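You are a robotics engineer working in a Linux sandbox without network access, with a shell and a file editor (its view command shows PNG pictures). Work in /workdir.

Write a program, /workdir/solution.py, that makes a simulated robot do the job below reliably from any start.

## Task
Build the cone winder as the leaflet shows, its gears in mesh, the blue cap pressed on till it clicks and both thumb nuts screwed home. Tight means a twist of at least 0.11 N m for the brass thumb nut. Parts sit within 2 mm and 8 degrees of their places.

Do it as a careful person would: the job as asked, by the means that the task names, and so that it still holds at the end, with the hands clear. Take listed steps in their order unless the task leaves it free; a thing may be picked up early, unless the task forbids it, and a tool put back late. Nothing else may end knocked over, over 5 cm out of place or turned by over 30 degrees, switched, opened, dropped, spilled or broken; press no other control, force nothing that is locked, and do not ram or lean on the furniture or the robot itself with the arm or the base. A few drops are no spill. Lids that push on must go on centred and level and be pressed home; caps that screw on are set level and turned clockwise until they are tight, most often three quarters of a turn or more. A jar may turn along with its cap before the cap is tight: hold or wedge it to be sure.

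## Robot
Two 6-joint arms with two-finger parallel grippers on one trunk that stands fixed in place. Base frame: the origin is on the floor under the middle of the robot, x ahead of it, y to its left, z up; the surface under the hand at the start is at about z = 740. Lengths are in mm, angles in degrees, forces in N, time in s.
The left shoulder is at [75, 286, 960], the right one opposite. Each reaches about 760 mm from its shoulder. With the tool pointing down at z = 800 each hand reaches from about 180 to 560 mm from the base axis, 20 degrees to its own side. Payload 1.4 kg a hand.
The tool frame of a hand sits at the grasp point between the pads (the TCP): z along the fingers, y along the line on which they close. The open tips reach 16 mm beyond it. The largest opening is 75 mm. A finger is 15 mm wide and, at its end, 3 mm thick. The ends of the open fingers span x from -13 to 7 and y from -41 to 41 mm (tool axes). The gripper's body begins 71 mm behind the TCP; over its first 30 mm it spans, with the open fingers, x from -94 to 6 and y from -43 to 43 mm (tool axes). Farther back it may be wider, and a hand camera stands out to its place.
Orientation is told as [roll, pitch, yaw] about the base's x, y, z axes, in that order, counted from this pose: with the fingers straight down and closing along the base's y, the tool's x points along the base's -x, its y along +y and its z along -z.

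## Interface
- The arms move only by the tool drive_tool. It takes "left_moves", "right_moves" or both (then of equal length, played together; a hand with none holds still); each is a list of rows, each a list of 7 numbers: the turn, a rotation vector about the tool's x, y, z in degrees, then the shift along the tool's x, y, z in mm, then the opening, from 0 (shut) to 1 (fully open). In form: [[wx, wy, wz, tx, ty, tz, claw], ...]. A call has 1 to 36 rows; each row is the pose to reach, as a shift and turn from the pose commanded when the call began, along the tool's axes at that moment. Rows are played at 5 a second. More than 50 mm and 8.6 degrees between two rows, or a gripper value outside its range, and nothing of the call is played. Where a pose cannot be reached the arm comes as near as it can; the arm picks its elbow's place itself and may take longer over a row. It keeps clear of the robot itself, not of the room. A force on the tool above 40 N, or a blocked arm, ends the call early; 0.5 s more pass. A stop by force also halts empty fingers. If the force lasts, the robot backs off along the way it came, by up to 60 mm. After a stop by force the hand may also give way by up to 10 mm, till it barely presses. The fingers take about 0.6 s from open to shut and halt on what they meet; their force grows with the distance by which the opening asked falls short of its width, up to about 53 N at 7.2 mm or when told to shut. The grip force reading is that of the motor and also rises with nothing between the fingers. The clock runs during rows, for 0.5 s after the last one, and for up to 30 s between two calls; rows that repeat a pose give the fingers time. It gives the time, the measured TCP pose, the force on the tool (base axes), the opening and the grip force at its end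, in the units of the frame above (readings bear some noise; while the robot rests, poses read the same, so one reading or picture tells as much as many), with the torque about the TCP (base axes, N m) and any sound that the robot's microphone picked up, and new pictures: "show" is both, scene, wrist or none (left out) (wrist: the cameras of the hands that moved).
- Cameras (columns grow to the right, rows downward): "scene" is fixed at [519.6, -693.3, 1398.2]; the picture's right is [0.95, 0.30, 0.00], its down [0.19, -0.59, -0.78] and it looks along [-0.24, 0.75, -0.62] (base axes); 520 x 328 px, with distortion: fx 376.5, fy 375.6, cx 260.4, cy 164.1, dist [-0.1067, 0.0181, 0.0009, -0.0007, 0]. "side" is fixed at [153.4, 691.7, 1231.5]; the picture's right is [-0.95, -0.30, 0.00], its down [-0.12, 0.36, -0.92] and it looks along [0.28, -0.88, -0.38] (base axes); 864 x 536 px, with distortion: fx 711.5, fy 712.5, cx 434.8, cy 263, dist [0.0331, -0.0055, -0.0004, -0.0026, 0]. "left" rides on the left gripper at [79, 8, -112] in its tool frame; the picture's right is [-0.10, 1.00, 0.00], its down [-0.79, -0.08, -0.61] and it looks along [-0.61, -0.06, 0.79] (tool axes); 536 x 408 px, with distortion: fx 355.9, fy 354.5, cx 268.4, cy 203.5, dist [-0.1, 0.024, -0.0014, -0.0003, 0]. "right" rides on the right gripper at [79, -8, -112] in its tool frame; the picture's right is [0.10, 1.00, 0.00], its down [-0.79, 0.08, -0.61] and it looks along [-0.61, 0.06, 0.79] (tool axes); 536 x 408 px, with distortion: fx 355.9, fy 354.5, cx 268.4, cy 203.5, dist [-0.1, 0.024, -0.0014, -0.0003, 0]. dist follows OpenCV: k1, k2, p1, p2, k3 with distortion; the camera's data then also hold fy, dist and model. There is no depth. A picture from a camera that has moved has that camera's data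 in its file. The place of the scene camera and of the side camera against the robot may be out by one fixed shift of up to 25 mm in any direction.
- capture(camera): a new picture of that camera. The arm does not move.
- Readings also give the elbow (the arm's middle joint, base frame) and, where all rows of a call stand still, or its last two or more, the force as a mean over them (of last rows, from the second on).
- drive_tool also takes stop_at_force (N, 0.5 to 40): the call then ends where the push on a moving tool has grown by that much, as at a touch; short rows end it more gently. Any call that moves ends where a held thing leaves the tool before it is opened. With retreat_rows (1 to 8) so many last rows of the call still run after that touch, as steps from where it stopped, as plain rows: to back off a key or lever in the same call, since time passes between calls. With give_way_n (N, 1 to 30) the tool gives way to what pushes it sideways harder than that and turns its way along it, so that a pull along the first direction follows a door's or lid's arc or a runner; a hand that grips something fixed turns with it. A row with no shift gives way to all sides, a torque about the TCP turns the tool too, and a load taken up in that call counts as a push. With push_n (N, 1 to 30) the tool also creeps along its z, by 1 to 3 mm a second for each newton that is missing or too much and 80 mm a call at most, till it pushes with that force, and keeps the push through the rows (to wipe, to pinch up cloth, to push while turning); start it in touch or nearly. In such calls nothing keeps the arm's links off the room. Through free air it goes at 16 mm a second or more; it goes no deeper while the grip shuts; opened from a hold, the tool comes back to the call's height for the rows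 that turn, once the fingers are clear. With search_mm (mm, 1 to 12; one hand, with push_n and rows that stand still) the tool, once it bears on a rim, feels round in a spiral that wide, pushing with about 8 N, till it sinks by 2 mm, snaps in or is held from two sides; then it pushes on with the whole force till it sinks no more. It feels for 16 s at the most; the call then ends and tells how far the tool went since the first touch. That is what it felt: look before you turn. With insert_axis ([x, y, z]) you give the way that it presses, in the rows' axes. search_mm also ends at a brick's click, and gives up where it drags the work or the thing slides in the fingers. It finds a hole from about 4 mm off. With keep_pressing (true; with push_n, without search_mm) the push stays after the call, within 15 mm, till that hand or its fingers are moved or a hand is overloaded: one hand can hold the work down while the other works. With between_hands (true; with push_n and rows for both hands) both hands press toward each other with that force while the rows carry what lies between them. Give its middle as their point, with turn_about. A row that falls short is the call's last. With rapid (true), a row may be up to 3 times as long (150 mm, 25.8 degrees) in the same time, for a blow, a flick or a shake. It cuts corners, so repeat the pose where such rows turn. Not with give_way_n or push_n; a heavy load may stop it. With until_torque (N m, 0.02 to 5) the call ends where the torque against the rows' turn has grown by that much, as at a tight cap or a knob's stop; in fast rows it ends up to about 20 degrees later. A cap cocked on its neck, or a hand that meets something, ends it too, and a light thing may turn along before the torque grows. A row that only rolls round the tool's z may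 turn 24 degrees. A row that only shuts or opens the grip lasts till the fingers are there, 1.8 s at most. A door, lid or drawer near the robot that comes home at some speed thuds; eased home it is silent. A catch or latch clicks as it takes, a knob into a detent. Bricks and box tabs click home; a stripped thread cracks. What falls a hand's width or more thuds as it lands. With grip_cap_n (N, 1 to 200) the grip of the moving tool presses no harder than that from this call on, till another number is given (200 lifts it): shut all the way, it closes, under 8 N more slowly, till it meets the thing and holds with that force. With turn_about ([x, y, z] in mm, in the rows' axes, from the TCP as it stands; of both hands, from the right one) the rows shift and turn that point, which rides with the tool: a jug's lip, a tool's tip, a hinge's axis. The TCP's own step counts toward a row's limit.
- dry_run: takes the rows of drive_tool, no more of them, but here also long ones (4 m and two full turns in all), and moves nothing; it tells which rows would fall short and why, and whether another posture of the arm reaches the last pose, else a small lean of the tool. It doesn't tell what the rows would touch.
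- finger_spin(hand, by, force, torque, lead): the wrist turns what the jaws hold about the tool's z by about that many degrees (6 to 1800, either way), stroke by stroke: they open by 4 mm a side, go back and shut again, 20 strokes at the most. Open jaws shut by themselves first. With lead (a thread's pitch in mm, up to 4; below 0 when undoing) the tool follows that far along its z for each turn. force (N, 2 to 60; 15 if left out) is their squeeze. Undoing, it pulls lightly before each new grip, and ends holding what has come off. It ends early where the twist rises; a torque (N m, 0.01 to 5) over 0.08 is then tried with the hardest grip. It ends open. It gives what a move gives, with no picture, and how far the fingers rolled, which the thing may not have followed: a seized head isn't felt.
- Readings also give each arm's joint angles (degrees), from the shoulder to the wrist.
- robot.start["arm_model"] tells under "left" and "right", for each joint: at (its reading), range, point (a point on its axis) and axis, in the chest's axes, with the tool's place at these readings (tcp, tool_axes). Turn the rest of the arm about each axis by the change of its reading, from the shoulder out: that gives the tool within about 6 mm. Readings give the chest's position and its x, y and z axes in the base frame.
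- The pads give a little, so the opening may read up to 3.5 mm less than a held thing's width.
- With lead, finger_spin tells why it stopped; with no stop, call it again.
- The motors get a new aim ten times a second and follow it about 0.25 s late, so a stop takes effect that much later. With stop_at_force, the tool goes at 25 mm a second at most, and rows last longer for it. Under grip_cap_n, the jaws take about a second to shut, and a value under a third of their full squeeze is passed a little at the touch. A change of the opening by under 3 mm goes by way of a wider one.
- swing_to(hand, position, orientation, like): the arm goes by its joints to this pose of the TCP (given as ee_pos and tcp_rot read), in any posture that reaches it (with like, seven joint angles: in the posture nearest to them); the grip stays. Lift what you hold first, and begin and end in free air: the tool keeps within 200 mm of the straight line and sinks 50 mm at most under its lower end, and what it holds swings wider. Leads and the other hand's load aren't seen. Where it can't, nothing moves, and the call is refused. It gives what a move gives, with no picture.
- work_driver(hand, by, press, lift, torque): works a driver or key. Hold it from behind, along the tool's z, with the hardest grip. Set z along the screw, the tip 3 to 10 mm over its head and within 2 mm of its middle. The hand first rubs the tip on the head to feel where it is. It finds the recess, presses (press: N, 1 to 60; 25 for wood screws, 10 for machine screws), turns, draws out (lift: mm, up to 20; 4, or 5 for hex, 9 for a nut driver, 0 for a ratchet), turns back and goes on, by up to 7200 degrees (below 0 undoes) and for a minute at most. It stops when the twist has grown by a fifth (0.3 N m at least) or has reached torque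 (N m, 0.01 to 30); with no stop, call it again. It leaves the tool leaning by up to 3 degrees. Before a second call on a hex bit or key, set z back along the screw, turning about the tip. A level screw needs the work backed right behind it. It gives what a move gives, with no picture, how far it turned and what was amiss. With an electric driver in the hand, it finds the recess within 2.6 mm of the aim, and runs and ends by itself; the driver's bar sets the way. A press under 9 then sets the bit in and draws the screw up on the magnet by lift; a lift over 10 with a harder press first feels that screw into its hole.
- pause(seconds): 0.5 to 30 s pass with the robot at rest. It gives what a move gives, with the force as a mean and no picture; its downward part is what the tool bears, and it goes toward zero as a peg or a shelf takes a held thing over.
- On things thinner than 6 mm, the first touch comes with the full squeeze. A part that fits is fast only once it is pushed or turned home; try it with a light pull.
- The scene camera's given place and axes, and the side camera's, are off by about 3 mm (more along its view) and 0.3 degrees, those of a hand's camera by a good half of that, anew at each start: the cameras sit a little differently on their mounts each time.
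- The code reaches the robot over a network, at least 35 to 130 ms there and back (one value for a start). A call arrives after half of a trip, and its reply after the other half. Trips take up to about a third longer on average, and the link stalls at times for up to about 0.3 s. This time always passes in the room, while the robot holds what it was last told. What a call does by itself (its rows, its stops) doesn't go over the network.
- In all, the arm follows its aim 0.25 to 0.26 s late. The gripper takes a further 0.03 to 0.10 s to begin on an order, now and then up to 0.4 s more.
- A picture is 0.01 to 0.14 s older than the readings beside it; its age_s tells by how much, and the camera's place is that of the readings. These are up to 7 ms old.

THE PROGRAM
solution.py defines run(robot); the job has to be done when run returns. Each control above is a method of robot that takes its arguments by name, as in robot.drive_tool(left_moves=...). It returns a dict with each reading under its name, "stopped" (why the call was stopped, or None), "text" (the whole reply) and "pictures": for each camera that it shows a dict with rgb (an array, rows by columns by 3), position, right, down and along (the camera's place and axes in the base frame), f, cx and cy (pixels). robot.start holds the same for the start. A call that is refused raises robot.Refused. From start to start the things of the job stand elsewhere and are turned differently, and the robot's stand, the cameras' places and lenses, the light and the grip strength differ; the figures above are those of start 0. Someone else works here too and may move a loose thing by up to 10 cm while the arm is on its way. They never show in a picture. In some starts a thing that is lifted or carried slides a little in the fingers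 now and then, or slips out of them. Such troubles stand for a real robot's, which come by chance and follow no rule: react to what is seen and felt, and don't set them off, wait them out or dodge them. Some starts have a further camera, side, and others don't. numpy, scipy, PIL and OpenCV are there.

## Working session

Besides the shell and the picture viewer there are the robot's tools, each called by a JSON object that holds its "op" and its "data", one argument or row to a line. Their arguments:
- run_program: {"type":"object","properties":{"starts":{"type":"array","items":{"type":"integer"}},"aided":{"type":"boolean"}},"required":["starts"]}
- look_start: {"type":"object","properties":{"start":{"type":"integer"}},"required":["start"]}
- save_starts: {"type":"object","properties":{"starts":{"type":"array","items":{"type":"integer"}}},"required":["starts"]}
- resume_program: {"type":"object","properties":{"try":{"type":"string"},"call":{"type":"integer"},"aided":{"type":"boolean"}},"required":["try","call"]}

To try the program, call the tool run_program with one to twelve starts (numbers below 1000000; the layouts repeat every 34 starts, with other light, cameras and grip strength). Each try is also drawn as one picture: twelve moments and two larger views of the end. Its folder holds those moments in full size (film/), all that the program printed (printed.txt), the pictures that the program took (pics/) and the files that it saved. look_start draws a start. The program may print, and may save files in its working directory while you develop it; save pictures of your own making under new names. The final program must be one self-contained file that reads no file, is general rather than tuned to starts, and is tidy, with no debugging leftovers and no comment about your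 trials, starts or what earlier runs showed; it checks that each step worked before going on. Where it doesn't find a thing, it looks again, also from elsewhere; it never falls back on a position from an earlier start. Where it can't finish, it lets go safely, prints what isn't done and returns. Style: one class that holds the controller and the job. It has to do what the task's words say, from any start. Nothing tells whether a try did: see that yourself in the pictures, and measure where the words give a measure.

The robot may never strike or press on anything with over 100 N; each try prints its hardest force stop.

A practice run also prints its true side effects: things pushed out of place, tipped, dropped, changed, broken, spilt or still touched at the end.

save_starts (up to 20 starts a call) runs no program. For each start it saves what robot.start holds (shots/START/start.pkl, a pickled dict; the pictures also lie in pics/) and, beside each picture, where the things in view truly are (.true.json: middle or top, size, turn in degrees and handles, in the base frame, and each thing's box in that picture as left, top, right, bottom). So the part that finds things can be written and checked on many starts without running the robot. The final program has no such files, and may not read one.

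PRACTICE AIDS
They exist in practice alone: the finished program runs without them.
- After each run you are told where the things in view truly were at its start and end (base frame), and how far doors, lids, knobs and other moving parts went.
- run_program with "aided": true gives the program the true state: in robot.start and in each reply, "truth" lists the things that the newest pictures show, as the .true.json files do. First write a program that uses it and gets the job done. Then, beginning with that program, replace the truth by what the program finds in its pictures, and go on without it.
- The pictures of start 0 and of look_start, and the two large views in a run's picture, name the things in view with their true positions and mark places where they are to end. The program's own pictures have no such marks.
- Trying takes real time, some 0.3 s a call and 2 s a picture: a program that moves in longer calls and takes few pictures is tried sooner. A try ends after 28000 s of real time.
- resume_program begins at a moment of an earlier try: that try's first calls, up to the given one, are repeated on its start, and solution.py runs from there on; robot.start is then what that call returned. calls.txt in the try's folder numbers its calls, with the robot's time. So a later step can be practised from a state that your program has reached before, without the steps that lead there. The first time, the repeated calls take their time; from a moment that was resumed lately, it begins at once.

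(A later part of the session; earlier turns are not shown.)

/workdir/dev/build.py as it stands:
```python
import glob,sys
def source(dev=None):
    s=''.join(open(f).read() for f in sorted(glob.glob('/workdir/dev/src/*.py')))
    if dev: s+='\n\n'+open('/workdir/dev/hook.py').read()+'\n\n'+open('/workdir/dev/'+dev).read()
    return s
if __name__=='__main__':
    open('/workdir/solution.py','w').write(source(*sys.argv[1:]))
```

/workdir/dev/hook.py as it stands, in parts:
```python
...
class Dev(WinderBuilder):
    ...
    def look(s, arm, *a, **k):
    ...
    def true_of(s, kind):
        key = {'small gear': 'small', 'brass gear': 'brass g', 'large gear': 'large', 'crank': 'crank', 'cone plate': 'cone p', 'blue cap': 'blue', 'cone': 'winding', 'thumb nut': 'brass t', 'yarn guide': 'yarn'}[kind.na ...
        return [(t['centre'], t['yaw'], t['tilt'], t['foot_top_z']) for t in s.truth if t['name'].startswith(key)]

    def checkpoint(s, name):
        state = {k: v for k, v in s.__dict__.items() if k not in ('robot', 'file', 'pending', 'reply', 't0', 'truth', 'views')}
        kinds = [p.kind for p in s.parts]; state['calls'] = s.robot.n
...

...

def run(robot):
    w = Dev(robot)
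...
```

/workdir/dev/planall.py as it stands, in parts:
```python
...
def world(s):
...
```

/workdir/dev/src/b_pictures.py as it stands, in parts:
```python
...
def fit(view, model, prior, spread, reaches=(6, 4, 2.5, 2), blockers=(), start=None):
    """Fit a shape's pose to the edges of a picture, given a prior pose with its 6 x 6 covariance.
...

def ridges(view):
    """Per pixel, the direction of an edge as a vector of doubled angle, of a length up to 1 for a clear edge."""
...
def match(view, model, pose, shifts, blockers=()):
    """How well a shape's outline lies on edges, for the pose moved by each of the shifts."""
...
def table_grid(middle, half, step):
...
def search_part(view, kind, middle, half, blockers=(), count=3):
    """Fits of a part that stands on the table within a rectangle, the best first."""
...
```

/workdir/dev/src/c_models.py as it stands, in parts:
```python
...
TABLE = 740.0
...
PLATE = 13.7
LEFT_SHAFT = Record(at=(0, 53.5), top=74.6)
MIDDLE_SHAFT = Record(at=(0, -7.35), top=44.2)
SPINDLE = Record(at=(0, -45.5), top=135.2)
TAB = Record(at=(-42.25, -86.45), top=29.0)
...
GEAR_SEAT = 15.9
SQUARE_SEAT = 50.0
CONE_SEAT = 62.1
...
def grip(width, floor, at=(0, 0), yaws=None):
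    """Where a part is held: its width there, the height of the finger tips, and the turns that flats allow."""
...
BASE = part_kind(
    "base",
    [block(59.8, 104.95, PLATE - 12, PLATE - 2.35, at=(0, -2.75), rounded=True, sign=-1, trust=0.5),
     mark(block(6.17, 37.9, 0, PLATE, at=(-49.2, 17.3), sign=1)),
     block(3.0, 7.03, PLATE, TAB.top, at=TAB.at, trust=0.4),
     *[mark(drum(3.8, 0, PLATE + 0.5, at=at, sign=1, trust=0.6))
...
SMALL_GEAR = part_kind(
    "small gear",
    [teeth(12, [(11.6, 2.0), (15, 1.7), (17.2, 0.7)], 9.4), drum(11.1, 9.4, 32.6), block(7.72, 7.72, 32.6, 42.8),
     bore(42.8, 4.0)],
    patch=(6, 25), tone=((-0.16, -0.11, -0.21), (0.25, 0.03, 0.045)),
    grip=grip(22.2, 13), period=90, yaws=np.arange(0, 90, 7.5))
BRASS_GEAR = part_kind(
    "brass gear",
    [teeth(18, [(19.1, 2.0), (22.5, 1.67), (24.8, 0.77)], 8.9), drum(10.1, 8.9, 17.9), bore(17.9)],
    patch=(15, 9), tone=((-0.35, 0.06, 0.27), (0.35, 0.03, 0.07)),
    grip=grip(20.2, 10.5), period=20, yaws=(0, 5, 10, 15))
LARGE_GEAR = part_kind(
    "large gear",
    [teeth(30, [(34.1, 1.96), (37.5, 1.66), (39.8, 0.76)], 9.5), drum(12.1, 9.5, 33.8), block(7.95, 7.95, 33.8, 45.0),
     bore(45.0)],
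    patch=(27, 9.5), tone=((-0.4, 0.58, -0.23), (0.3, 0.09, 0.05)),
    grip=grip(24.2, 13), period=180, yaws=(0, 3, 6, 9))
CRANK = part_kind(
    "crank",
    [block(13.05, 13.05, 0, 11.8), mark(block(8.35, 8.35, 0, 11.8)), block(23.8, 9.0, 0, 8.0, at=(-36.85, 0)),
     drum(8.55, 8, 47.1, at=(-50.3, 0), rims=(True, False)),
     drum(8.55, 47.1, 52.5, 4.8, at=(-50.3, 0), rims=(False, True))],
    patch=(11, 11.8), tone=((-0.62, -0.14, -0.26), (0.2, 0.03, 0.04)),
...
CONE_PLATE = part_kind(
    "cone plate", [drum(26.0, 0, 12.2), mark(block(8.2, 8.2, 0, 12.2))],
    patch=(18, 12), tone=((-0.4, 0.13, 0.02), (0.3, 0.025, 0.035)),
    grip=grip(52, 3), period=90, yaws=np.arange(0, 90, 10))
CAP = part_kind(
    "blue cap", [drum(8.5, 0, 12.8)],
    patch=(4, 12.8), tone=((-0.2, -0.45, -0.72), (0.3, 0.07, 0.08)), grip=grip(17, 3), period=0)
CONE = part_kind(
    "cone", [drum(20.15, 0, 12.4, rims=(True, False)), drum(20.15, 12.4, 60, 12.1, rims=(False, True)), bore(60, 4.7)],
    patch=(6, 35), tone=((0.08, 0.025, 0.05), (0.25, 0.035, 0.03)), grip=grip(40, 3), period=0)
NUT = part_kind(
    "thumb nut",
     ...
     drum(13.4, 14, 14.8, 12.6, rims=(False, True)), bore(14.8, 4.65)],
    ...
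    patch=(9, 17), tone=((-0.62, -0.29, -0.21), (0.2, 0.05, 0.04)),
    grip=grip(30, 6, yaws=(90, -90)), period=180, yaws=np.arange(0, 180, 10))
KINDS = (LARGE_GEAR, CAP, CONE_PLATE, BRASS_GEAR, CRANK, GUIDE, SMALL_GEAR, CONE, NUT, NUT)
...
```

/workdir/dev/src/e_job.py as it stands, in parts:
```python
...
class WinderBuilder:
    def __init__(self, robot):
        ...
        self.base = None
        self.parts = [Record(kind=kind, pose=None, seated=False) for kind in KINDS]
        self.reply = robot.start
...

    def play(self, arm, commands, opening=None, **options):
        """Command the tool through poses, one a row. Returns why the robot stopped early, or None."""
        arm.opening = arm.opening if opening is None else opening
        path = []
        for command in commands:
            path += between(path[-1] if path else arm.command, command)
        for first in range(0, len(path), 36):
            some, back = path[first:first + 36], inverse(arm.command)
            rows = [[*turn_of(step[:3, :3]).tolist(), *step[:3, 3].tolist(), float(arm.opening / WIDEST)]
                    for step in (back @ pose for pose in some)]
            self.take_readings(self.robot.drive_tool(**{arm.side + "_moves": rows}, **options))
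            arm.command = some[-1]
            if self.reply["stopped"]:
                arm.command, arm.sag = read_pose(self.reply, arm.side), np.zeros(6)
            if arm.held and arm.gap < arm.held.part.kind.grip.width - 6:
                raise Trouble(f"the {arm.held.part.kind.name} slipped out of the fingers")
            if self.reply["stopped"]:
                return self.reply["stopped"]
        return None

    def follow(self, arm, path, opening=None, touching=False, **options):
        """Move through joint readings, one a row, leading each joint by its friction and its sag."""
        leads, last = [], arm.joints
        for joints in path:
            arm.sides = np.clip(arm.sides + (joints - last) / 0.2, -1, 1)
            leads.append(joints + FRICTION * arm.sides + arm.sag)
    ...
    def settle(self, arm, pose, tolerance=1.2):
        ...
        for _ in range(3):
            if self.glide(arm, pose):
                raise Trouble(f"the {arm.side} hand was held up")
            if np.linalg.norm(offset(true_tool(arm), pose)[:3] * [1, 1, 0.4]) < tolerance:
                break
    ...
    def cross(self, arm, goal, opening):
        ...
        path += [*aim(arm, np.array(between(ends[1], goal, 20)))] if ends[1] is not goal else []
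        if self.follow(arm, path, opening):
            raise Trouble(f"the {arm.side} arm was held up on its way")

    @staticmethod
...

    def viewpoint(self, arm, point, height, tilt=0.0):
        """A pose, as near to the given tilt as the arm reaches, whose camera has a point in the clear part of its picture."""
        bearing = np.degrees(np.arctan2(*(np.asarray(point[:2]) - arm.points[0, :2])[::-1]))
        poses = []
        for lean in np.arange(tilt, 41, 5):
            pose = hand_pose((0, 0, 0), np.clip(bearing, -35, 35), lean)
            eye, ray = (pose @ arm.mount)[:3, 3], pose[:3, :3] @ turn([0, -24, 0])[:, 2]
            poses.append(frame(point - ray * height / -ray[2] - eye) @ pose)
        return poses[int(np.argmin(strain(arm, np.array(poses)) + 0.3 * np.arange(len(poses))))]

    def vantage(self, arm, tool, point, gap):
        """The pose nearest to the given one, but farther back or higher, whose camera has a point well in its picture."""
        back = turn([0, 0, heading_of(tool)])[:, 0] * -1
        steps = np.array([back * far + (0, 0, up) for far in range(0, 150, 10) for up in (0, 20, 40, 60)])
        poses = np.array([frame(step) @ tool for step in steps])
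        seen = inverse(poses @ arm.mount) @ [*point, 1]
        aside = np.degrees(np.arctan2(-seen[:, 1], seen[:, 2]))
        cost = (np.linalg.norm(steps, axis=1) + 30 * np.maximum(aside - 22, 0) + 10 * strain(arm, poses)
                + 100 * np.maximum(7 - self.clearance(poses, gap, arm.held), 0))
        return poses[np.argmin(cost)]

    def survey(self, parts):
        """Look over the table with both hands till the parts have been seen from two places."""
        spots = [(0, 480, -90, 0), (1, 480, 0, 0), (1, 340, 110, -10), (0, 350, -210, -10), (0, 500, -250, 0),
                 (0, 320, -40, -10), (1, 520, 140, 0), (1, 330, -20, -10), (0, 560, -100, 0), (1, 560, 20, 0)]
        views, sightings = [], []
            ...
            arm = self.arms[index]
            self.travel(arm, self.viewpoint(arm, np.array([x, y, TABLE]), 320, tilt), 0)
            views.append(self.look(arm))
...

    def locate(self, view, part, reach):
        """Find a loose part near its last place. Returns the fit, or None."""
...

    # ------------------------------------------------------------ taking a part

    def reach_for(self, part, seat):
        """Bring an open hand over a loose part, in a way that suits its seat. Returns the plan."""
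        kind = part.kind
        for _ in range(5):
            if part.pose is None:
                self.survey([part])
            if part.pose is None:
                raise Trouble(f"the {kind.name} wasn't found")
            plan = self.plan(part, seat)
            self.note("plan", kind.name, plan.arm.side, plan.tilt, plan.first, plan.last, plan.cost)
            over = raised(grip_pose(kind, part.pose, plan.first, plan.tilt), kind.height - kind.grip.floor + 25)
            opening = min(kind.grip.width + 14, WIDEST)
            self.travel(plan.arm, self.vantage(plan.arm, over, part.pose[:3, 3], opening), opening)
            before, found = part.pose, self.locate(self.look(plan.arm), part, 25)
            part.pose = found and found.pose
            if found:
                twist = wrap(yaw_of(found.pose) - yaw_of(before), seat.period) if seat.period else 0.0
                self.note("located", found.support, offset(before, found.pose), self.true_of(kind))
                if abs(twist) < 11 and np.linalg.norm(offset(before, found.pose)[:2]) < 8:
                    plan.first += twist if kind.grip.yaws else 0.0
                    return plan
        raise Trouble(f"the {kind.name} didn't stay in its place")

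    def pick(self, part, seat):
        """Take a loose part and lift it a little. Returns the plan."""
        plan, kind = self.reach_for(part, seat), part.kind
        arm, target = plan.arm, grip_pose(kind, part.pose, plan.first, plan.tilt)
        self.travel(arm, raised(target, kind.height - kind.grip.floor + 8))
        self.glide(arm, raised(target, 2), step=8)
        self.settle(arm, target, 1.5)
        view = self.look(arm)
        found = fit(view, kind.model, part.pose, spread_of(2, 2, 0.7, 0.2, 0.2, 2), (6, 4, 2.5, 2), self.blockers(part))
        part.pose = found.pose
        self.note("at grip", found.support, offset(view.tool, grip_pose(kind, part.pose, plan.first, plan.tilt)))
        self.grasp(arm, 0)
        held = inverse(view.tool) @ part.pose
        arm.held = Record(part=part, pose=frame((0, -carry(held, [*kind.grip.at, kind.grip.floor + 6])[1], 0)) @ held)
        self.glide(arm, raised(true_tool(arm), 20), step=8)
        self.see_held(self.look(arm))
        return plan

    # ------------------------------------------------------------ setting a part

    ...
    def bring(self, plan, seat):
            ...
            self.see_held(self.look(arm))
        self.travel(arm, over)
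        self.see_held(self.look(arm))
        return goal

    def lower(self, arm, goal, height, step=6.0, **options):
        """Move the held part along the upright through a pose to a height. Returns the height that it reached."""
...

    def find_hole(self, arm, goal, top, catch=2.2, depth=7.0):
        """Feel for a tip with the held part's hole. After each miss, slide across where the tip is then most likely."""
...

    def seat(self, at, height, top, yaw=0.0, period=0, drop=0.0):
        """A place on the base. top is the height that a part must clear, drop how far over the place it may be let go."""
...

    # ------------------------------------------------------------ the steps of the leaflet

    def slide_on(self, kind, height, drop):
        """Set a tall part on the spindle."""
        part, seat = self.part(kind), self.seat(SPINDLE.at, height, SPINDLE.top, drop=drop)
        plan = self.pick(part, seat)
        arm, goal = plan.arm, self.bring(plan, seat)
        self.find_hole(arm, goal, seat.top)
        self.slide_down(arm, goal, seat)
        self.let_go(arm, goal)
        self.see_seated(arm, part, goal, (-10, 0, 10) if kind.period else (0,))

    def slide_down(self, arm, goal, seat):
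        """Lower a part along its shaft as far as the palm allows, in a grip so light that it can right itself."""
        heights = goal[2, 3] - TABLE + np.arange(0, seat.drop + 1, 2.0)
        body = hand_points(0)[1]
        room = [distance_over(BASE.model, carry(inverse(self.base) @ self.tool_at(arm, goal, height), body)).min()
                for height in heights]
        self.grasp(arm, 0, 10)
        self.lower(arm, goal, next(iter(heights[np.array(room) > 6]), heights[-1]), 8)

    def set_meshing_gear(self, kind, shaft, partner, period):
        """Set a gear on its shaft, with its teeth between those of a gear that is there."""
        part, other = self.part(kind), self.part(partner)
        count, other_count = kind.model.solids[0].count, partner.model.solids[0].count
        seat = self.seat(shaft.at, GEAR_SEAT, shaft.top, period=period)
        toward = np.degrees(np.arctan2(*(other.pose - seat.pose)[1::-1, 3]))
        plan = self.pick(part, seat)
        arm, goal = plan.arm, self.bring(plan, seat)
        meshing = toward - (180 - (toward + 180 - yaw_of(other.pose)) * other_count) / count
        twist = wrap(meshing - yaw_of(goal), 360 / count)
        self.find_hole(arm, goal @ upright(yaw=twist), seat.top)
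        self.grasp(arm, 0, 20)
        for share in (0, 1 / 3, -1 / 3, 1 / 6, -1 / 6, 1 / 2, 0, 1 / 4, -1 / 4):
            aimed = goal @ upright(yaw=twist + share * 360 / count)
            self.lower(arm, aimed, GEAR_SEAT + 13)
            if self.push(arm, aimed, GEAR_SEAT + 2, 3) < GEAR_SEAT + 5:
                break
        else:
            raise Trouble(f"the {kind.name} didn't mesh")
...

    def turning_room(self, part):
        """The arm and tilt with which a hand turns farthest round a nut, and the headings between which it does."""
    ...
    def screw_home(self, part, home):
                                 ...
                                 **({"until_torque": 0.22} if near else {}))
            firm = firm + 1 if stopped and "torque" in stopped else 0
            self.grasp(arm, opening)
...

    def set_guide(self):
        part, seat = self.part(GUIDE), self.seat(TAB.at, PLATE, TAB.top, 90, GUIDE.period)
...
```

```bash
cd /workdir/dev; cp src/e_job.py e_job_v1.bak; python - <<'E'
p='src/c_models.py'; s=open(p).read()
s=s.replace("block(7.95, 7.95, 33.8, 45.0)","block(7.8, 7.8, 33.8, 45.0)")
s=s.replace("grip=grip(30, 6, yaws=(90, -90))","grip=grip(10.4, 42, yaws=(-8, 0, 8, 172, 180, 188))")
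open(p,'w').write(s)

p='src/b_pictures.py'; s=open(p).read()
s=s.replace('''def ridges(view):''','''def best_fit(view, model, priors, spread, reaches=(4, 2.5, 2), blockers=()):
    return max((fit(view, model, prior, spread, reaches, blockers) for prior in priors), key=lambda result: result.support)


def turn_square(view, gear, pose, blockers):
    """A gear's pose turned by as many teeth as bring its square onto the edges of a picture."""
    rim, _, square = gear.model.solids[:3]
    poses = [pose @ upright(yaw=wrap(360 * tooth / rim.count, 180)) for tooth in range(int(rim.count * gear.period / 360))]
    return max(poses, key=lambda pose: fit(view, shape(square), pose, spread_of(0.5, 0.5, 0.5, 0.1, 0.1, 0.3), (2, 2),
                                           blockers).support)


def ridges(view):''')
open(p,'w').write(s)

p='src/e_job.py'; s=open(p).read()
def sub(start,end,new):
    global s
    a=s.index(start); b=s.index(end,a+1); s=s[:a]+new+s[b:]
sub('    def play(','    def follow(','''    def play(self, arm, commands, opening=None, **options):
        """Command the tool through poses, one a row. Returns whether the torque that was asked for ended the move."""
        arm.opening = arm.opening if opening is None else opening
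        path = []
        for command in commands:
            path += between(path[-1] if path else arm.command, command)
        for first in range(0, len(path), 36):
            some, back = path[first:first + 36], inverse(arm.command)
            rows = [[*turn_of(step[:3, :3]).tolist(), *step[:3, 3].tolist(), float(arm.opening / WIDEST)]
                    for step in (back @ pose for pose in some)]
            self.take_readings(self.robot.drive_tool(**{arm.side + "_moves": rows}, **options))
            stopped = self.reply["stopped"] or ""
            arm.command = read_pose(self.reply, arm.side) if stopped else some[-1]
            if arm.held and (arm.gap < arm.held.part.kind.grip.width / 2 or "left the tool" in stopped):
                part = arm.held.part
                part.pose, part.lost_at = None, self.load(arm)[:2, 3]
                arm.sag, arm.held = arm.held.sag, None
                raise Trouble(f"the {part.kind.name} slipped out of the fingers")
            if "torque grew" in stopped:
                return True
            if stopped:
                raise Trouble(f"the {arm.side} hand was held up")
        return False

''')
s=s.replace('''            if self.glide(arm, pose):
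                raise Trouble(f"the {arm.side} hand was held up")
''','''            self.glide(arm, pose)
''')
s=s.replace('''        if self.follow(arm, path, opening):
            raise Trouble(f"the {arm.side} arm was held up on its way")
''','''        self.follow(arm, path, opening)
''')
s=s.replace("Record(kind=kind, pose=None, seated=False)","Record(kind=kind, pose=None, seated=False, lost_at=None)")
sub('    def viewpoint(','    def vantage(','''    def viewpoint(self, arm, point, height, tilt=0.0):
        """A pose whose camera has a point in the clear part of its picture, from as near to a height and tilt as it can.

        Returns its cost and the pose.
        """
        bearing = np.degrees(np.arctan2(*(np.asarray(point[:2]) - arm.points[0, :2])[::-1]))
        poses, costs = [], []
        for lean in np.arange(tilt, 41, 5):
            pose = hand_pose((0, 0, 0), np.clip(bearing, -35, 35), lean)
            eye, ray = (pose @ arm.mount)[:3, 3], pose[:3, :3] @ turn([0, -22, 0])[:, 2]
            for change in (-40, -20, 0, 20, 40, 60):
                poses.append(frame(point - ray * (height + change) / -ray[2] - eye) @ pose)
                costs.append(0.06 * (lean - tilt) + abs(change) / 30)
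        poses = np.array(poses)
        costs = costs + strain(arm, poses) + 10 * np.maximum(14 - self.clearance(poses, 0), 0)
        return costs.min(), poses[np.argmin(costs)]

    def overlook(self, point, height):
        """Look down at a point with the hand that does so best."""
        options = [(*self.viewpoint(arm, point, height), arm) for arm in self.arms]
        _, pose, arm = min(options, key=lambda option: option[0] + option[2].parked)
        self.travel(arm, pose, 0)
        return self.look(arm)

''')
s=s.replace("self.viewpoint(arm, np.array([x, y, TABLE]), 320, tilt), 0)","self.viewpoint(arm, np.array([x, y, TABLE]), 320, tilt)[1], 0)")
sub('    def locate(','    # ------------------------------------------------------------ taking a part','''    def locate(self, view, part):
        """Find a loose part at or near its last place. Returns its pose, or None."""
        kind, blockers = part.kind, self.blockers(part)
        found = [result.pose for result in search_part(view, kind, part.pose[:2, 3], (25, 25), blockers) if result.score > 0.3]
        priors = [part.pose] + [upright([*pose[:2, 3], TABLE], yaw_of(pose)) for pose in found[:1]]
        best = best_fit(view, kind.model, priors, spread_of(4, 4, 1.2, 0.3, 0.3, 4), (5, 3, 2), blockers)
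        self.note("located", best.support, offset(part.pose, best.pose), self.true_of(kind))
        if best.support < 0.3:
            return None
        return turn_square(view, kind, best.pose, blockers) if kind is LARGE_GEAR else best.pose

    def see_held(self, view):
        """Measure how the held part sits in the fingers, between which it may slide and swing.

        Returns how far it has moved there, or None if it isn't made out.
        """
        held, blockers = view.arm.held, self.blockers()
        prior, pad, model = view.tool @ held.pose, carry(view.tool, PAD), held.part.kind.model
        about = np.kron(np.eye(2), turn([0, 0, heading_of(view.tool)]))
        about[:3, 3:] = np.radians(np.cross(about[3:, 3:].T, prior[:3, 3] - pad)).T
        result = fit(view, model, prior, about @ spread_of(0.8, 0.5, 0.8, 0.6, 2, 2) @ about.T, (6, 4, 2.5, 2), blockers)
        self.note("held", view.arm.gap, result.support, result.count, offset(prior, result.pose), self.true_of(held.part.kind))
        if result.support < 0.85 * held.support:
            priors = [frame(pad + about[:3, :3] @ [ahead, 0, -down], turn(about[3:, 4] * swing)) @ frame(-pad) @ prior
                      for ahead in (-3, 3) for down in (-3, 0, 3, 6, 10, 14) for swing in (-10, 0, 10)]
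            other = best_fit(view, model, priors, about @ spread_of(3, 0.7, 3, 1.5, 6, 6) @ about.T, (6, 4, 2.5, 2), blockers)
            self.note("  wider", other.support, other.count, offset(prior, other.pose))
            result = other if other.support > result.support + 0.05 else result
        if result.support < 0.3:
            return None
        held.pose, held.support = inverse(view.tool) @ result.pose, result.support
        return np.linalg.norm(carry(result.pose @ inverse(prior), pad) - pad)

    def see_seated(self, view, part, seat):
        """Look whether a part is on its shaft, and whether it is down on its seat."""
        kind = part.kind
        lifts = np.r_[np.arange(0, 15, 3.5), TABLE + seat.top - seat.pose[2, 3]]
        yaws = kind.yaws if len(kind.yaws) < 15 else (0,)
        spread = spread_of(0.8, 0.8, 1.5, 0.5, 3 if kind is CRANK else 0.5, 3)
        start = upright(seat.pose[:3, 3], yaw_of(seat.pose if part.pose is None else part.pose))
        best = best_fit(view, kind.model, [raised(start, lift) @ upright(yaw=yaw) for yaw in yaws for lift in lifts],
                        np.kron(np.eye(2), start[:3, :3]) @ spread @ np.kron(np.eye(2), start[:3, :3].T),
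                        blockers=self.blockers(part))
        self.note("seated", kind.name, best.support, best.count, offset(seat.pose, best.pose), self.true_of(kind))
        height = best.pose[2, 3] - seat.pose[2, 3]
        part.seated = best.support > 0.35 and abs(height) < 2.2
        part.pose = upright(start[:3, 3] + [0, 0, 0 if part.seated else height], yaw_of(best.pose))
        if best.support <= 0.35:
            part.pose, part.lost_at = None, seat.pose[:2, 3]

    def see_square(self, gear):
        """Measure how the square of a seated gear is turned."""
        part = self.part(gear)
        view, blockers = self.overlook(carry(part.pose, [0, 0, 35]), 170), self.blockers(part)
        best = best_fit(view, gear.model, [part.pose @ upright(yaw=yaw) for yaw in gear.yaws],
                        spread_of(0.7, 0.7, 1, 0.3, 0.3, 3), blockers=blockers)
        part.pose = upright(part.pose[:3, 3], yaw_of(turn_square(view, gear, best.pose, blockers)))
        self.note("square", best.support, yaw_of(part.pose), self.true_of(gear))
        return yaw_of(part.pose)

    def find(self, part, seat):
        """Look for a part that isn't where it was: on its shaft, and then all over the table."""
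        self.see_seated(self.overlook(seat.pose[:3, 3], 200), part, seat)
        if part.pose is None:
            self.survey([part])
        if part.pose is None:
            raise Trouble(f"the {part.kind.name} wasn't found")

''')
sub('    def reach_for(','    # ------------------------------------------------------------ setting a part','''    def reach_for(self, part, seat):
        """Bring an open hand over a loose part, in a way that suits its seat. Returns the plan."""
        kind = part.kind
        for _ in range(4):
            plan = self.plan(part, seat)
            self.note("plan", kind.name, plan.arm.side, plan.tilt, plan.first, plan.last, plan.cost)
            if plan.cost > 100:
                raise Trouble(f"no hand can take the {kind.name} to its place")
            over = raised(grip_pose(kind, part.pose, plan.first, plan.tilt), kind.height - kind.grip.floor + 25)
            opening = min(kind.grip.width + 14, WIDEST)
            self.travel(plan.arm, self.vantage(plan.arm, over, part.pose[:3, 3], opening), opening)
            before, part.pose = part.pose, self.locate(self.look(plan.arm), part)
            if part.pose is None:
                part.lost_at = before[:2, 3]
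                break
            twist = wrap(yaw_of(part.pose) - yaw_of(before), seat.period) if seat.period else 0.0
            if abs(twist) < 11 and np.linalg.norm(offset(before, part.pose)[:2]) < 8:
                plan.first += twist if kind.grip.yaws else 0.0
                return plan
        raise Trouble(f"the {kind.name} isn't where it was")

    def pick(self, part, seat):
        """Take a loose part and lift it a little. Returns the plan."""
        plan, kind = self.reach_for(part, seat), part.kind
        arm, target = plan.arm, grip_pose(kind, part.pose, plan.first, plan.tilt)
        self.travel(arm, raised(target, kind.height - kind.grip.floor + 8))
        self.glide(arm, raised(target, 2), step=8)
        self.settle(arm, target, 1.5)
        view = self.look(arm)
        found = best_fit(view, kind.model, [frame(step) @ part.pose for step in 2.5 * np.c_[[(0, 0), *circle(4)], np.zeros(5)]],
                         spread_of(2, 2, 0.7, 0.2, 0.2, 2), (6, 4, 2.5, 2), self.blockers(part))
        self.note("at grip", found.support, offset(view.tool, grip_pose(kind, found.pose, plan.first, plan.tilt)))
        if found.support < 0.25:
            raise Trouble(f"the {kind.name} isn't between the fingers")
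        part.pose = found.pose
        self.grasp(arm, 0)
        held = inverse(view.tool) @ part.pose
        arm.held = Record(part=part, pose=frame((0, -carry(held, [*kind.grip.at, kind.grip.floor + 6])[1], 0)) @ held,
                          support=found.support, sag=arm.sag)
        self.settle(arm, raised(true_tool(arm), 20), 4)
        slid = self.see_held(self.look(arm))
        if slid is None or slid > 4:
            raise Trouble(f"the {kind.name} slid in the fingers")
        return plan

''')
s=s.replace('''        self.travel(arm, over)
        self.see_held(self.look(arm))
        return goal
''','''        self.travel(arm, over)
        if self.see_held(self.look(arm)) is None and self.see_held(self.look(arm)) is None:
            raise Trouble(f"the {arm.held.part.kind.name} can't be made out in the fingers")
        return goal
''')
sub('    def find_hole(','    def seat(','''    def find_hole(self, arm, goal, top, catch=2.2, depth=7.0, twists=(0,)):
        """Feel for a tip with the held part's hole. After each miss, slide across where the tip is then most likely.

        Returns the goal with the twist at which the part went on.
        """
        spots = table_grid((0, 0), (6, 6), 0.5) * [1, 1, 0]
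        near = np.exp(-np.square(spots[:, None] - spots).sum(2) / (catch ** 2 + 2))
        odds = np.outer([0.25 if twist else 1 for twist in twists], (1 + np.square(spots).sum(1) / 8) ** -2.5)
        outward = turn([0, 0, heading_of(true_tool(arm))])[:, 0]
        skid = np.clip((-tilt_of(true_tool(arm)) - 15) / 4, 0, 7)
        for attempt in range(10 + 2 * len(twists)):
            row, column = np.unravel_index(np.argmax(odds @ near), odds.shape)
            drag, twisted = (7 - skid) * (attempt > 0), goal @ upright(yaw=twists[row])
            aimed = frame(spots[column] - outward * (0.2 * skid + 0.35 * drag)) @ twisted
            self.settle(arm, self.tool_at(arm, aimed, top + 4), 1.5)
            self.trace(arm, [self.tool_at(arm, aimed, top + height) for height in (1, -1.5, -2.5)], touching=True)
            first = offset(goal, self.load(arm))[:2]
            self.trace(arm, [self.tool_at(arm, frame(outward * drag * share) @ aimed, top - reach)
                             for share, reach in zip(np.linspace(0, 1, 6), (5, 7, 8, 9, 9, 9))], touching=True)
            last, sunk = offset(goal, self.load(arm))[:2], TABLE + top - self.load(arm)[2, 3]
            self.note("  hole", attempt, twists[row], first, last, sunk)
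            if 1 < sunk < depth / 2:
                self.trace(arm, [self.tool_at(arm, frame((*(last + 2.5 * step), 0)) @ twisted, top - 12)
                                 for step in (*circle(8), np.zeros(2))], touching=True)
                last, sunk = offset(goal, self.load(arm))[:2], TABLE + top - self.load(arm)[2, 3]
                self.note("  rubbed", last, sunk)
            if sunk > depth / 2 and np.linalg.norm(last) < 6:
                return twisted
            if sunk < -8:
                break
            way = np.linspace(first, last, 8)
            odds[row] *= 1 - 0.85 * np.exp(-np.square(np.square(spots[:, None, :2] - way).sum(2).min(1) / catch ** 2))
            self.lower(arm, aimed, top + 8)
            if attempt % 2:
                self.see_held(self.look(arm))
        raise Trouble(f"the {arm.held.part.kind.name} didn't find its place")

    def let_go(self, arm, pose):
        """Open the fingers round a part that is to rest at a pose, and rise clear of it."""
        held, kind = arm.held, arm.held.part.kind
        arm.held, held.part.pose = None, pose
        self.grasp(arm, kind.grip.width + 9)
        arm.sag = held.sag
        self.glide(arm, raised(true_tool(arm), kind.height - kind.grip.floor + 12))

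    def set_down(self, arm):
        """Put the held part on the nearest free spot of the table."""
        now = self.load(arm)
        spots = np.r_[[[*now[:2, 3], TABLE]], table_grid(self.base[:2, 3] - (90, 0), (125, 200), 25)]
        goals = np.array([upright(spot, yaw_of(now)) for spot in spots])
        tools = goals @ inverse(arm.held.pose)
        cost = (np.linalg.norm(spots[:, :2] - now[:2, 3], axis=1) / 30 + strain(arm, tools)
                + np.interp(self.clearance(tools, arm.gap + 12, arm.held), (0, 8, 20), (200, 3, 0)))
        goal = goals[np.argmin(cost)]
        self.note("set down", goal[:2, 3], cost.min())
        if now[2, 3] > TABLE + 25 or np.argmin(cost):
            self.travel(arm, self.tool_at(arm, goal, 25))
        self.lower(arm, goal, -1)
        self.let_go(arm, goal)

''')
sub('    def seat(','    def turning_room(','''    def seat(self, shaft, height, yaw=0.0, period=0, drop=0.0):
        """A place on a shaft. period is the turn after which a part fits again, drop how far above it may be let go."""
        return Record(pose=self.base @ upright((*shaft.at, height), yaw), period=period, top=shaft.top, drop=drop)

    def part(self, kind):
        return next(part for part in self.parts if part.kind is kind)

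    def free_hands(self):
        """After a mishap, set down what is held and rise clear of the work."""
        for arm in self.arms:
            if arm.held:
                self.set_down(arm)
            elif not arm.parked:
                self.grasp(arm, min(max(arm.opening, arm.gap + 9, 25), WIDEST))
                self.glide(arm, self.reachable_over(arm, true_tool(arm), true_tool(arm)[2, 3] + 40))

    def persist(self, action, tries):
        """Do something, and begin again with free hands after a mishap."""
        for attempt in range(tries):
            try:
                if attempt:
                    self.free_hands()
                return action()
            except Trouble as trouble:
                self.note("TROUBLE", trouble)
                last = trouble
        raise last

    def mount(self, part, seat, setter):
        """Take a part to its seat, set it there, and look that it sits."""
        def attempt():
            if part.pose is None:
                self.find(part, seat)
            if not part.seated:
                plan = self.pick(part, seat)
                self.let_go(plan.arm, setter(plan.arm, self.bring(plan, seat), seat))
                self.travel(plan.arm, self.vantage(plan.arm, true_tool(plan.arm), seat.pose[:3, 3], plan.arm.gap))
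                self.see_seated(self.look(plan.arm), part, seat)
            if not part.seated:
                raise Trouble(f"the {part.kind.name} doesn't sit on its seat")

        self.persist(attempt, 8)

    # ------------------------------------------------------------ ways to set a part; each returns where it is to rest

    def slide_on(self, arm, goal, seat):
        """Lower a part along its shaft as far as the palm allows, in a grip so light that it can right itself."""
        self.find_hole(arm, goal, seat.top)
        heights = goal[2, 3] - TABLE + np.arange(0, seat.drop + 1, 2.0)
        body = hand_points(0)[1]
        room = [distance_over(BASE.model, carry(inverse(self.base) @ self.tool_at(arm, goal, height), body)).min()
                for height in heights]
        self.grasp(arm, 0, 10)
        self.lower(arm, goal, next(iter(heights[np.array(room) > 6]), heights[-1]), 8)
        return goal

    def mesh(self, arm, goal, seat):
        """Lower a gear with its teeth between those of the gear that is there."""
        kind = arm.held.part.kind
        other = self.part(SMALL_GEAR if kind is BRASS_GEAR else BRASS_GEAR)
        count, other_count = kind.model.solids[0].count, other.kind.model.solids[0].count
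        toward = np.degrees(np.arctan2(*(other.pose - goal)[1::-1, 3]))
        meshing = toward - (180 - (toward + 180 - yaw_of(other.pose)) * other_count) / count
        twist = wrap(meshing - yaw_of(goal), 360 / count)
        self.find_hole(arm, goal @ upright(yaw=twist), seat.top)
        self.grasp(arm, 0, 20)
        for share in (0, 1 / 3, -1 / 3, 1 / 6, -1 / 6, 1 / 2, 0, 1 / 4, -1 / 4):
            aimed = goal @ upright(yaw=twist + share * 360 / count)
            self.lower(arm, aimed, GEAR_SEAT + 13)
            if self.push(arm, aimed, GEAR_SEAT + 2, 3) < GEAR_SEAT + 5:
                goal = goal if kind is LARGE_GEAR else aimed
                self.lower(arm, goal, GEAR_SEAT - 1)
                return goal
        raise Trouble(f"the {kind.name} didn't mesh")

    def set_on_square(self, arm, goal, seat):
        """Lower a part with a square hole onto a gear's square."""
        crank = arm.held.part.kind is CRANK
        top = GEAR_SEAT + (LARGE_GEAR if crank else SMALL_GEAR).height
        self.settle(arm, self.tool_at(arm, goal, seat.top + 5), 2.0)
        self.lower(arm, goal, top + 6)
        self.see_held(self.look(arm))
        goal = self.find_hole(arm, goal, top, 1.5, twists=(0, 5, -5))
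        self.push(arm, goal, SQUARE_SEAT)
        if crank:
            goal = upright(goal[:3, 3], yaw_of(self.base) - 90)
            self.lower(arm, goal, SQUARE_SEAT)
        return goal

    def press_on(self, arm, goal, seat):
        """Push the cap down its shaft, harder and harder till it clicks."""
        self.find_hole(arm, goal, seat.top, depth=5)
        for depth in (12, 20, 28, 36, 46):
            self.lower(arm, goal, goal[2, 3] - TABLE - depth)
            if "snap" in self.reply["text"]:
                break
        self.lower(arm, goal, goal[2, 3] - TABLE + 1)
        return goal

    def set_on_tip(self, arm, goal, seat):
        """Set a nut on the plain tip of a shaft."""
        self.find_hole(arm, goal, seat.top, depth=4)
        self.lower(arm, goal, goal[2, 3] - TABLE)
        return goal

    def set_on_tab(self, arm, goal, seat):
        goal = self.find_hole(arm, goal, seat.top, 1.5, twists=(0, 5, -5))
        self.push(arm, goal, PLATE - 1)
        self.lower(arm, goal, PLATE)
        return goal

    # ------------------------------------------------------------ screwing a nut home

''')
s=s.replace('firm = firm + 1 if stopped and "torque" in stopped else 0','firm = firm + 1 if stopped else 0')
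s=s.replace('Returns why the robot stopped early, or None."""\n        start = heading_of','Returns whether the torque that was asked for ended it."""\n        start = heading_of')
sub('    def set_guide(','def run(robot)','''    # ------------------------------------------------------------ the steps of the leaflet

    def note(self, *things):
        pass

    def begin(self):
        for arm in self.arms:
            self.calibrate_camera(arm, self.robot.start["pictures"][arm.side])
        self.survey(self.parts)

    def mount_on_square(self, kind, gear, shaft, yaw):
        """Mount a part on a gear's square, turned as near to a yaw as the square allows."""
        yaw += wrap(self.persist(lambda: self.see_square(gear), 3) - yaw, 90)
        self.mount(self.part(kind), self.seat(shaft, SQUARE_SEAT, yaw, kind.period), self.set_on_square)

    def mount_nut(self, shaft):
        seat = self.seat(shaft, shaft.top - 4.1)
        part = min((part for part in self.parts if part.kind is NUT and not part.seated),
                   key=lambda part: np.inf if part.pose is None else self.plan(part, seat).cost)
        self.mount(part, seat, self.set_on_tip)
        self.persist(lambda: self.screw_home(part, TABLE + shaft.top - 11.4), 3)

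    def steps(self):
        def simply(kind, setter, *seat, **details):
            return lambda: self.mount(self.part(kind), self.seat(*seat, **details), setter)

        return {"small gear": simply(SMALL_GEAR, self.slide_on, SPINDLE, GEAR_SEAT, drop=36),
                "brass gear": simply(BRASS_GEAR, self.mesh, MIDDLE_SHAFT, GEAR_SEAT, period=20),
                "large gear": simply(LARGE_GEAR, self.mesh, LEFT_SHAFT, GEAR_SEAT, period=90),
                "crank": lambda: self.mount_on_square(CRANK, LARGE_GEAR, LEFT_SHAFT, -90),
                "blue cap": simply(CAP, self.press_on, MIDDLE_SHAFT, GEAR_SEAT + 20),
                "cone plate": lambda: self.mount_on_square(CONE_PLATE, SMALL_GEAR, SPINDLE, 0),
                "cone": simply(CONE, self.slide_on, SPINDLE, CONE_SEAT),
                "nut over the crank": lambda: self.mount_nut(LEFT_SHAFT),
                "nut over the cone": lambda: self.mount_nut(SPINDLE),
                "yarn guide": simply(GUIDE, self.set_on_tab, TAB, PLATE, yaw=90, period=180)}


''')
open(p,'w').write(s)
E
cat > x15.py <<'E'
def experiment(w):
    def fake(part, home): pass
    w.screw_home = fake
    w.begin(); w.checkpoint('survey')
    for name, step in w.steps().items():
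        w.note('STEP', name)
        try:
            step()
        except Trouble as t:
            w.note('FAILED', name, t); print('FAILED', name, t)
            return
        w.checkpoint(name.replace(' ', '_'))
    print('done', w.t)
E
python - <<'E'
p='/workdir/dev/hook.py'; s=open(p).read()
s=s.replace("if k not in ('robot', 'file', 'pending', 'reply', 't0', 'truth', 'views')}","if k not in ('robot', 'file', 'pending', 'reply', 't0', 'truth', 'views') and not callable(v)}")
s=s.replace("        return [(t['centre'], t['yaw'], t['tilt'], t['foot_top_z']) for t in s.truth if t['name'].startswith(key)]","        return 'T' + ';'.join('%d,%d,%d y%d t%d f%d' % (*t['centre'], t['yaw'], t['tilt'], t['foot_top_z'][0]) for t in s.truth if t['name'].startswith(key))")
open(p,'w').write(s)
E
cat > brief.py <<'E'
import sys,glob,re
n=sys.argv[1] if len(sys.argv)>1 else sorted(glob.glob('/workdir/runs/[0-9]*'))[-1].split('/')[-1][:3]
for d in sorted(glob.glob('/workdir/runs/%s_*'%n)):
    try: L=open(d+'/log.txt').read().split('\n')
    except OSError: continue
    out=[]; extra=[]
    for l in L:
        m=re.match(r'\[(\d+) (\d+)/(\d+)\] (.*)',l)
        if not m:
            if l.strip(): extra.append(l[:150])
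            continue
        t=m.group(4); T=m.group(2),m.group(3)
        if t.startswith('STEP'): out.append(t[5:].replace('nut over the ','n.').replace(' gear','').replace('cone plate','plate').replace('blue ','').replace('yarn ','')+':')
        elif t.startswith('plan'): out[-1]+=re.search(r' (left|right) ',t).group(1)[0]+t.split()[-4][:-3]+' '
        elif t.startswith('  hole'): out[-1]+='x'
        elif t.startswith('  rubbed'): out[-1]+='o'
        elif t.startswith('seated'): out[-1]+=' (%s %s)'%(re.search(r' 0(\.\d\d)',t).group(1),re.search(r'\[(.*?)\]',t).group(1).split()[2])
        elif t.startswith(('TROUBLE','FAILED','set down')) or 'ROBOT' in t and 'snap' not in t and 'torque' not in t: extra.append('    '+l[:130])
    print(d.split('/')[-1],'/'.join(T),' '.join(out)); print('\n'.join(extra[:14])) if extra else 0
E
python build.py x15.py; python -m pyflakes /workdir/solution.py 2>/dev/null | head; python -c "
from planall import *
w=world(2); w.arms[0].calibrated=True
for a in w.arms: c,p=w.viewpoint(a,np.r_[565,-74,791.],170); print(c,p[:3,3],tilt_of(p))
w=world(0)
for a in w.arms: c,p=w.viewpoint(a,np.r_[465,-72,791.],170); print(c,p[:3,3],tilt_of(p))
"
```

```text
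1.5 [504.8  -92.49 893.87] -25.000000000000004
1.883756637859809 [485.12 -26.99 902.29] -29.999999999999996
1.2 [425.94 -84.2  883.15] -20.0
1.5 [408.8  -41.78 891.58] -25.000000000000004
```

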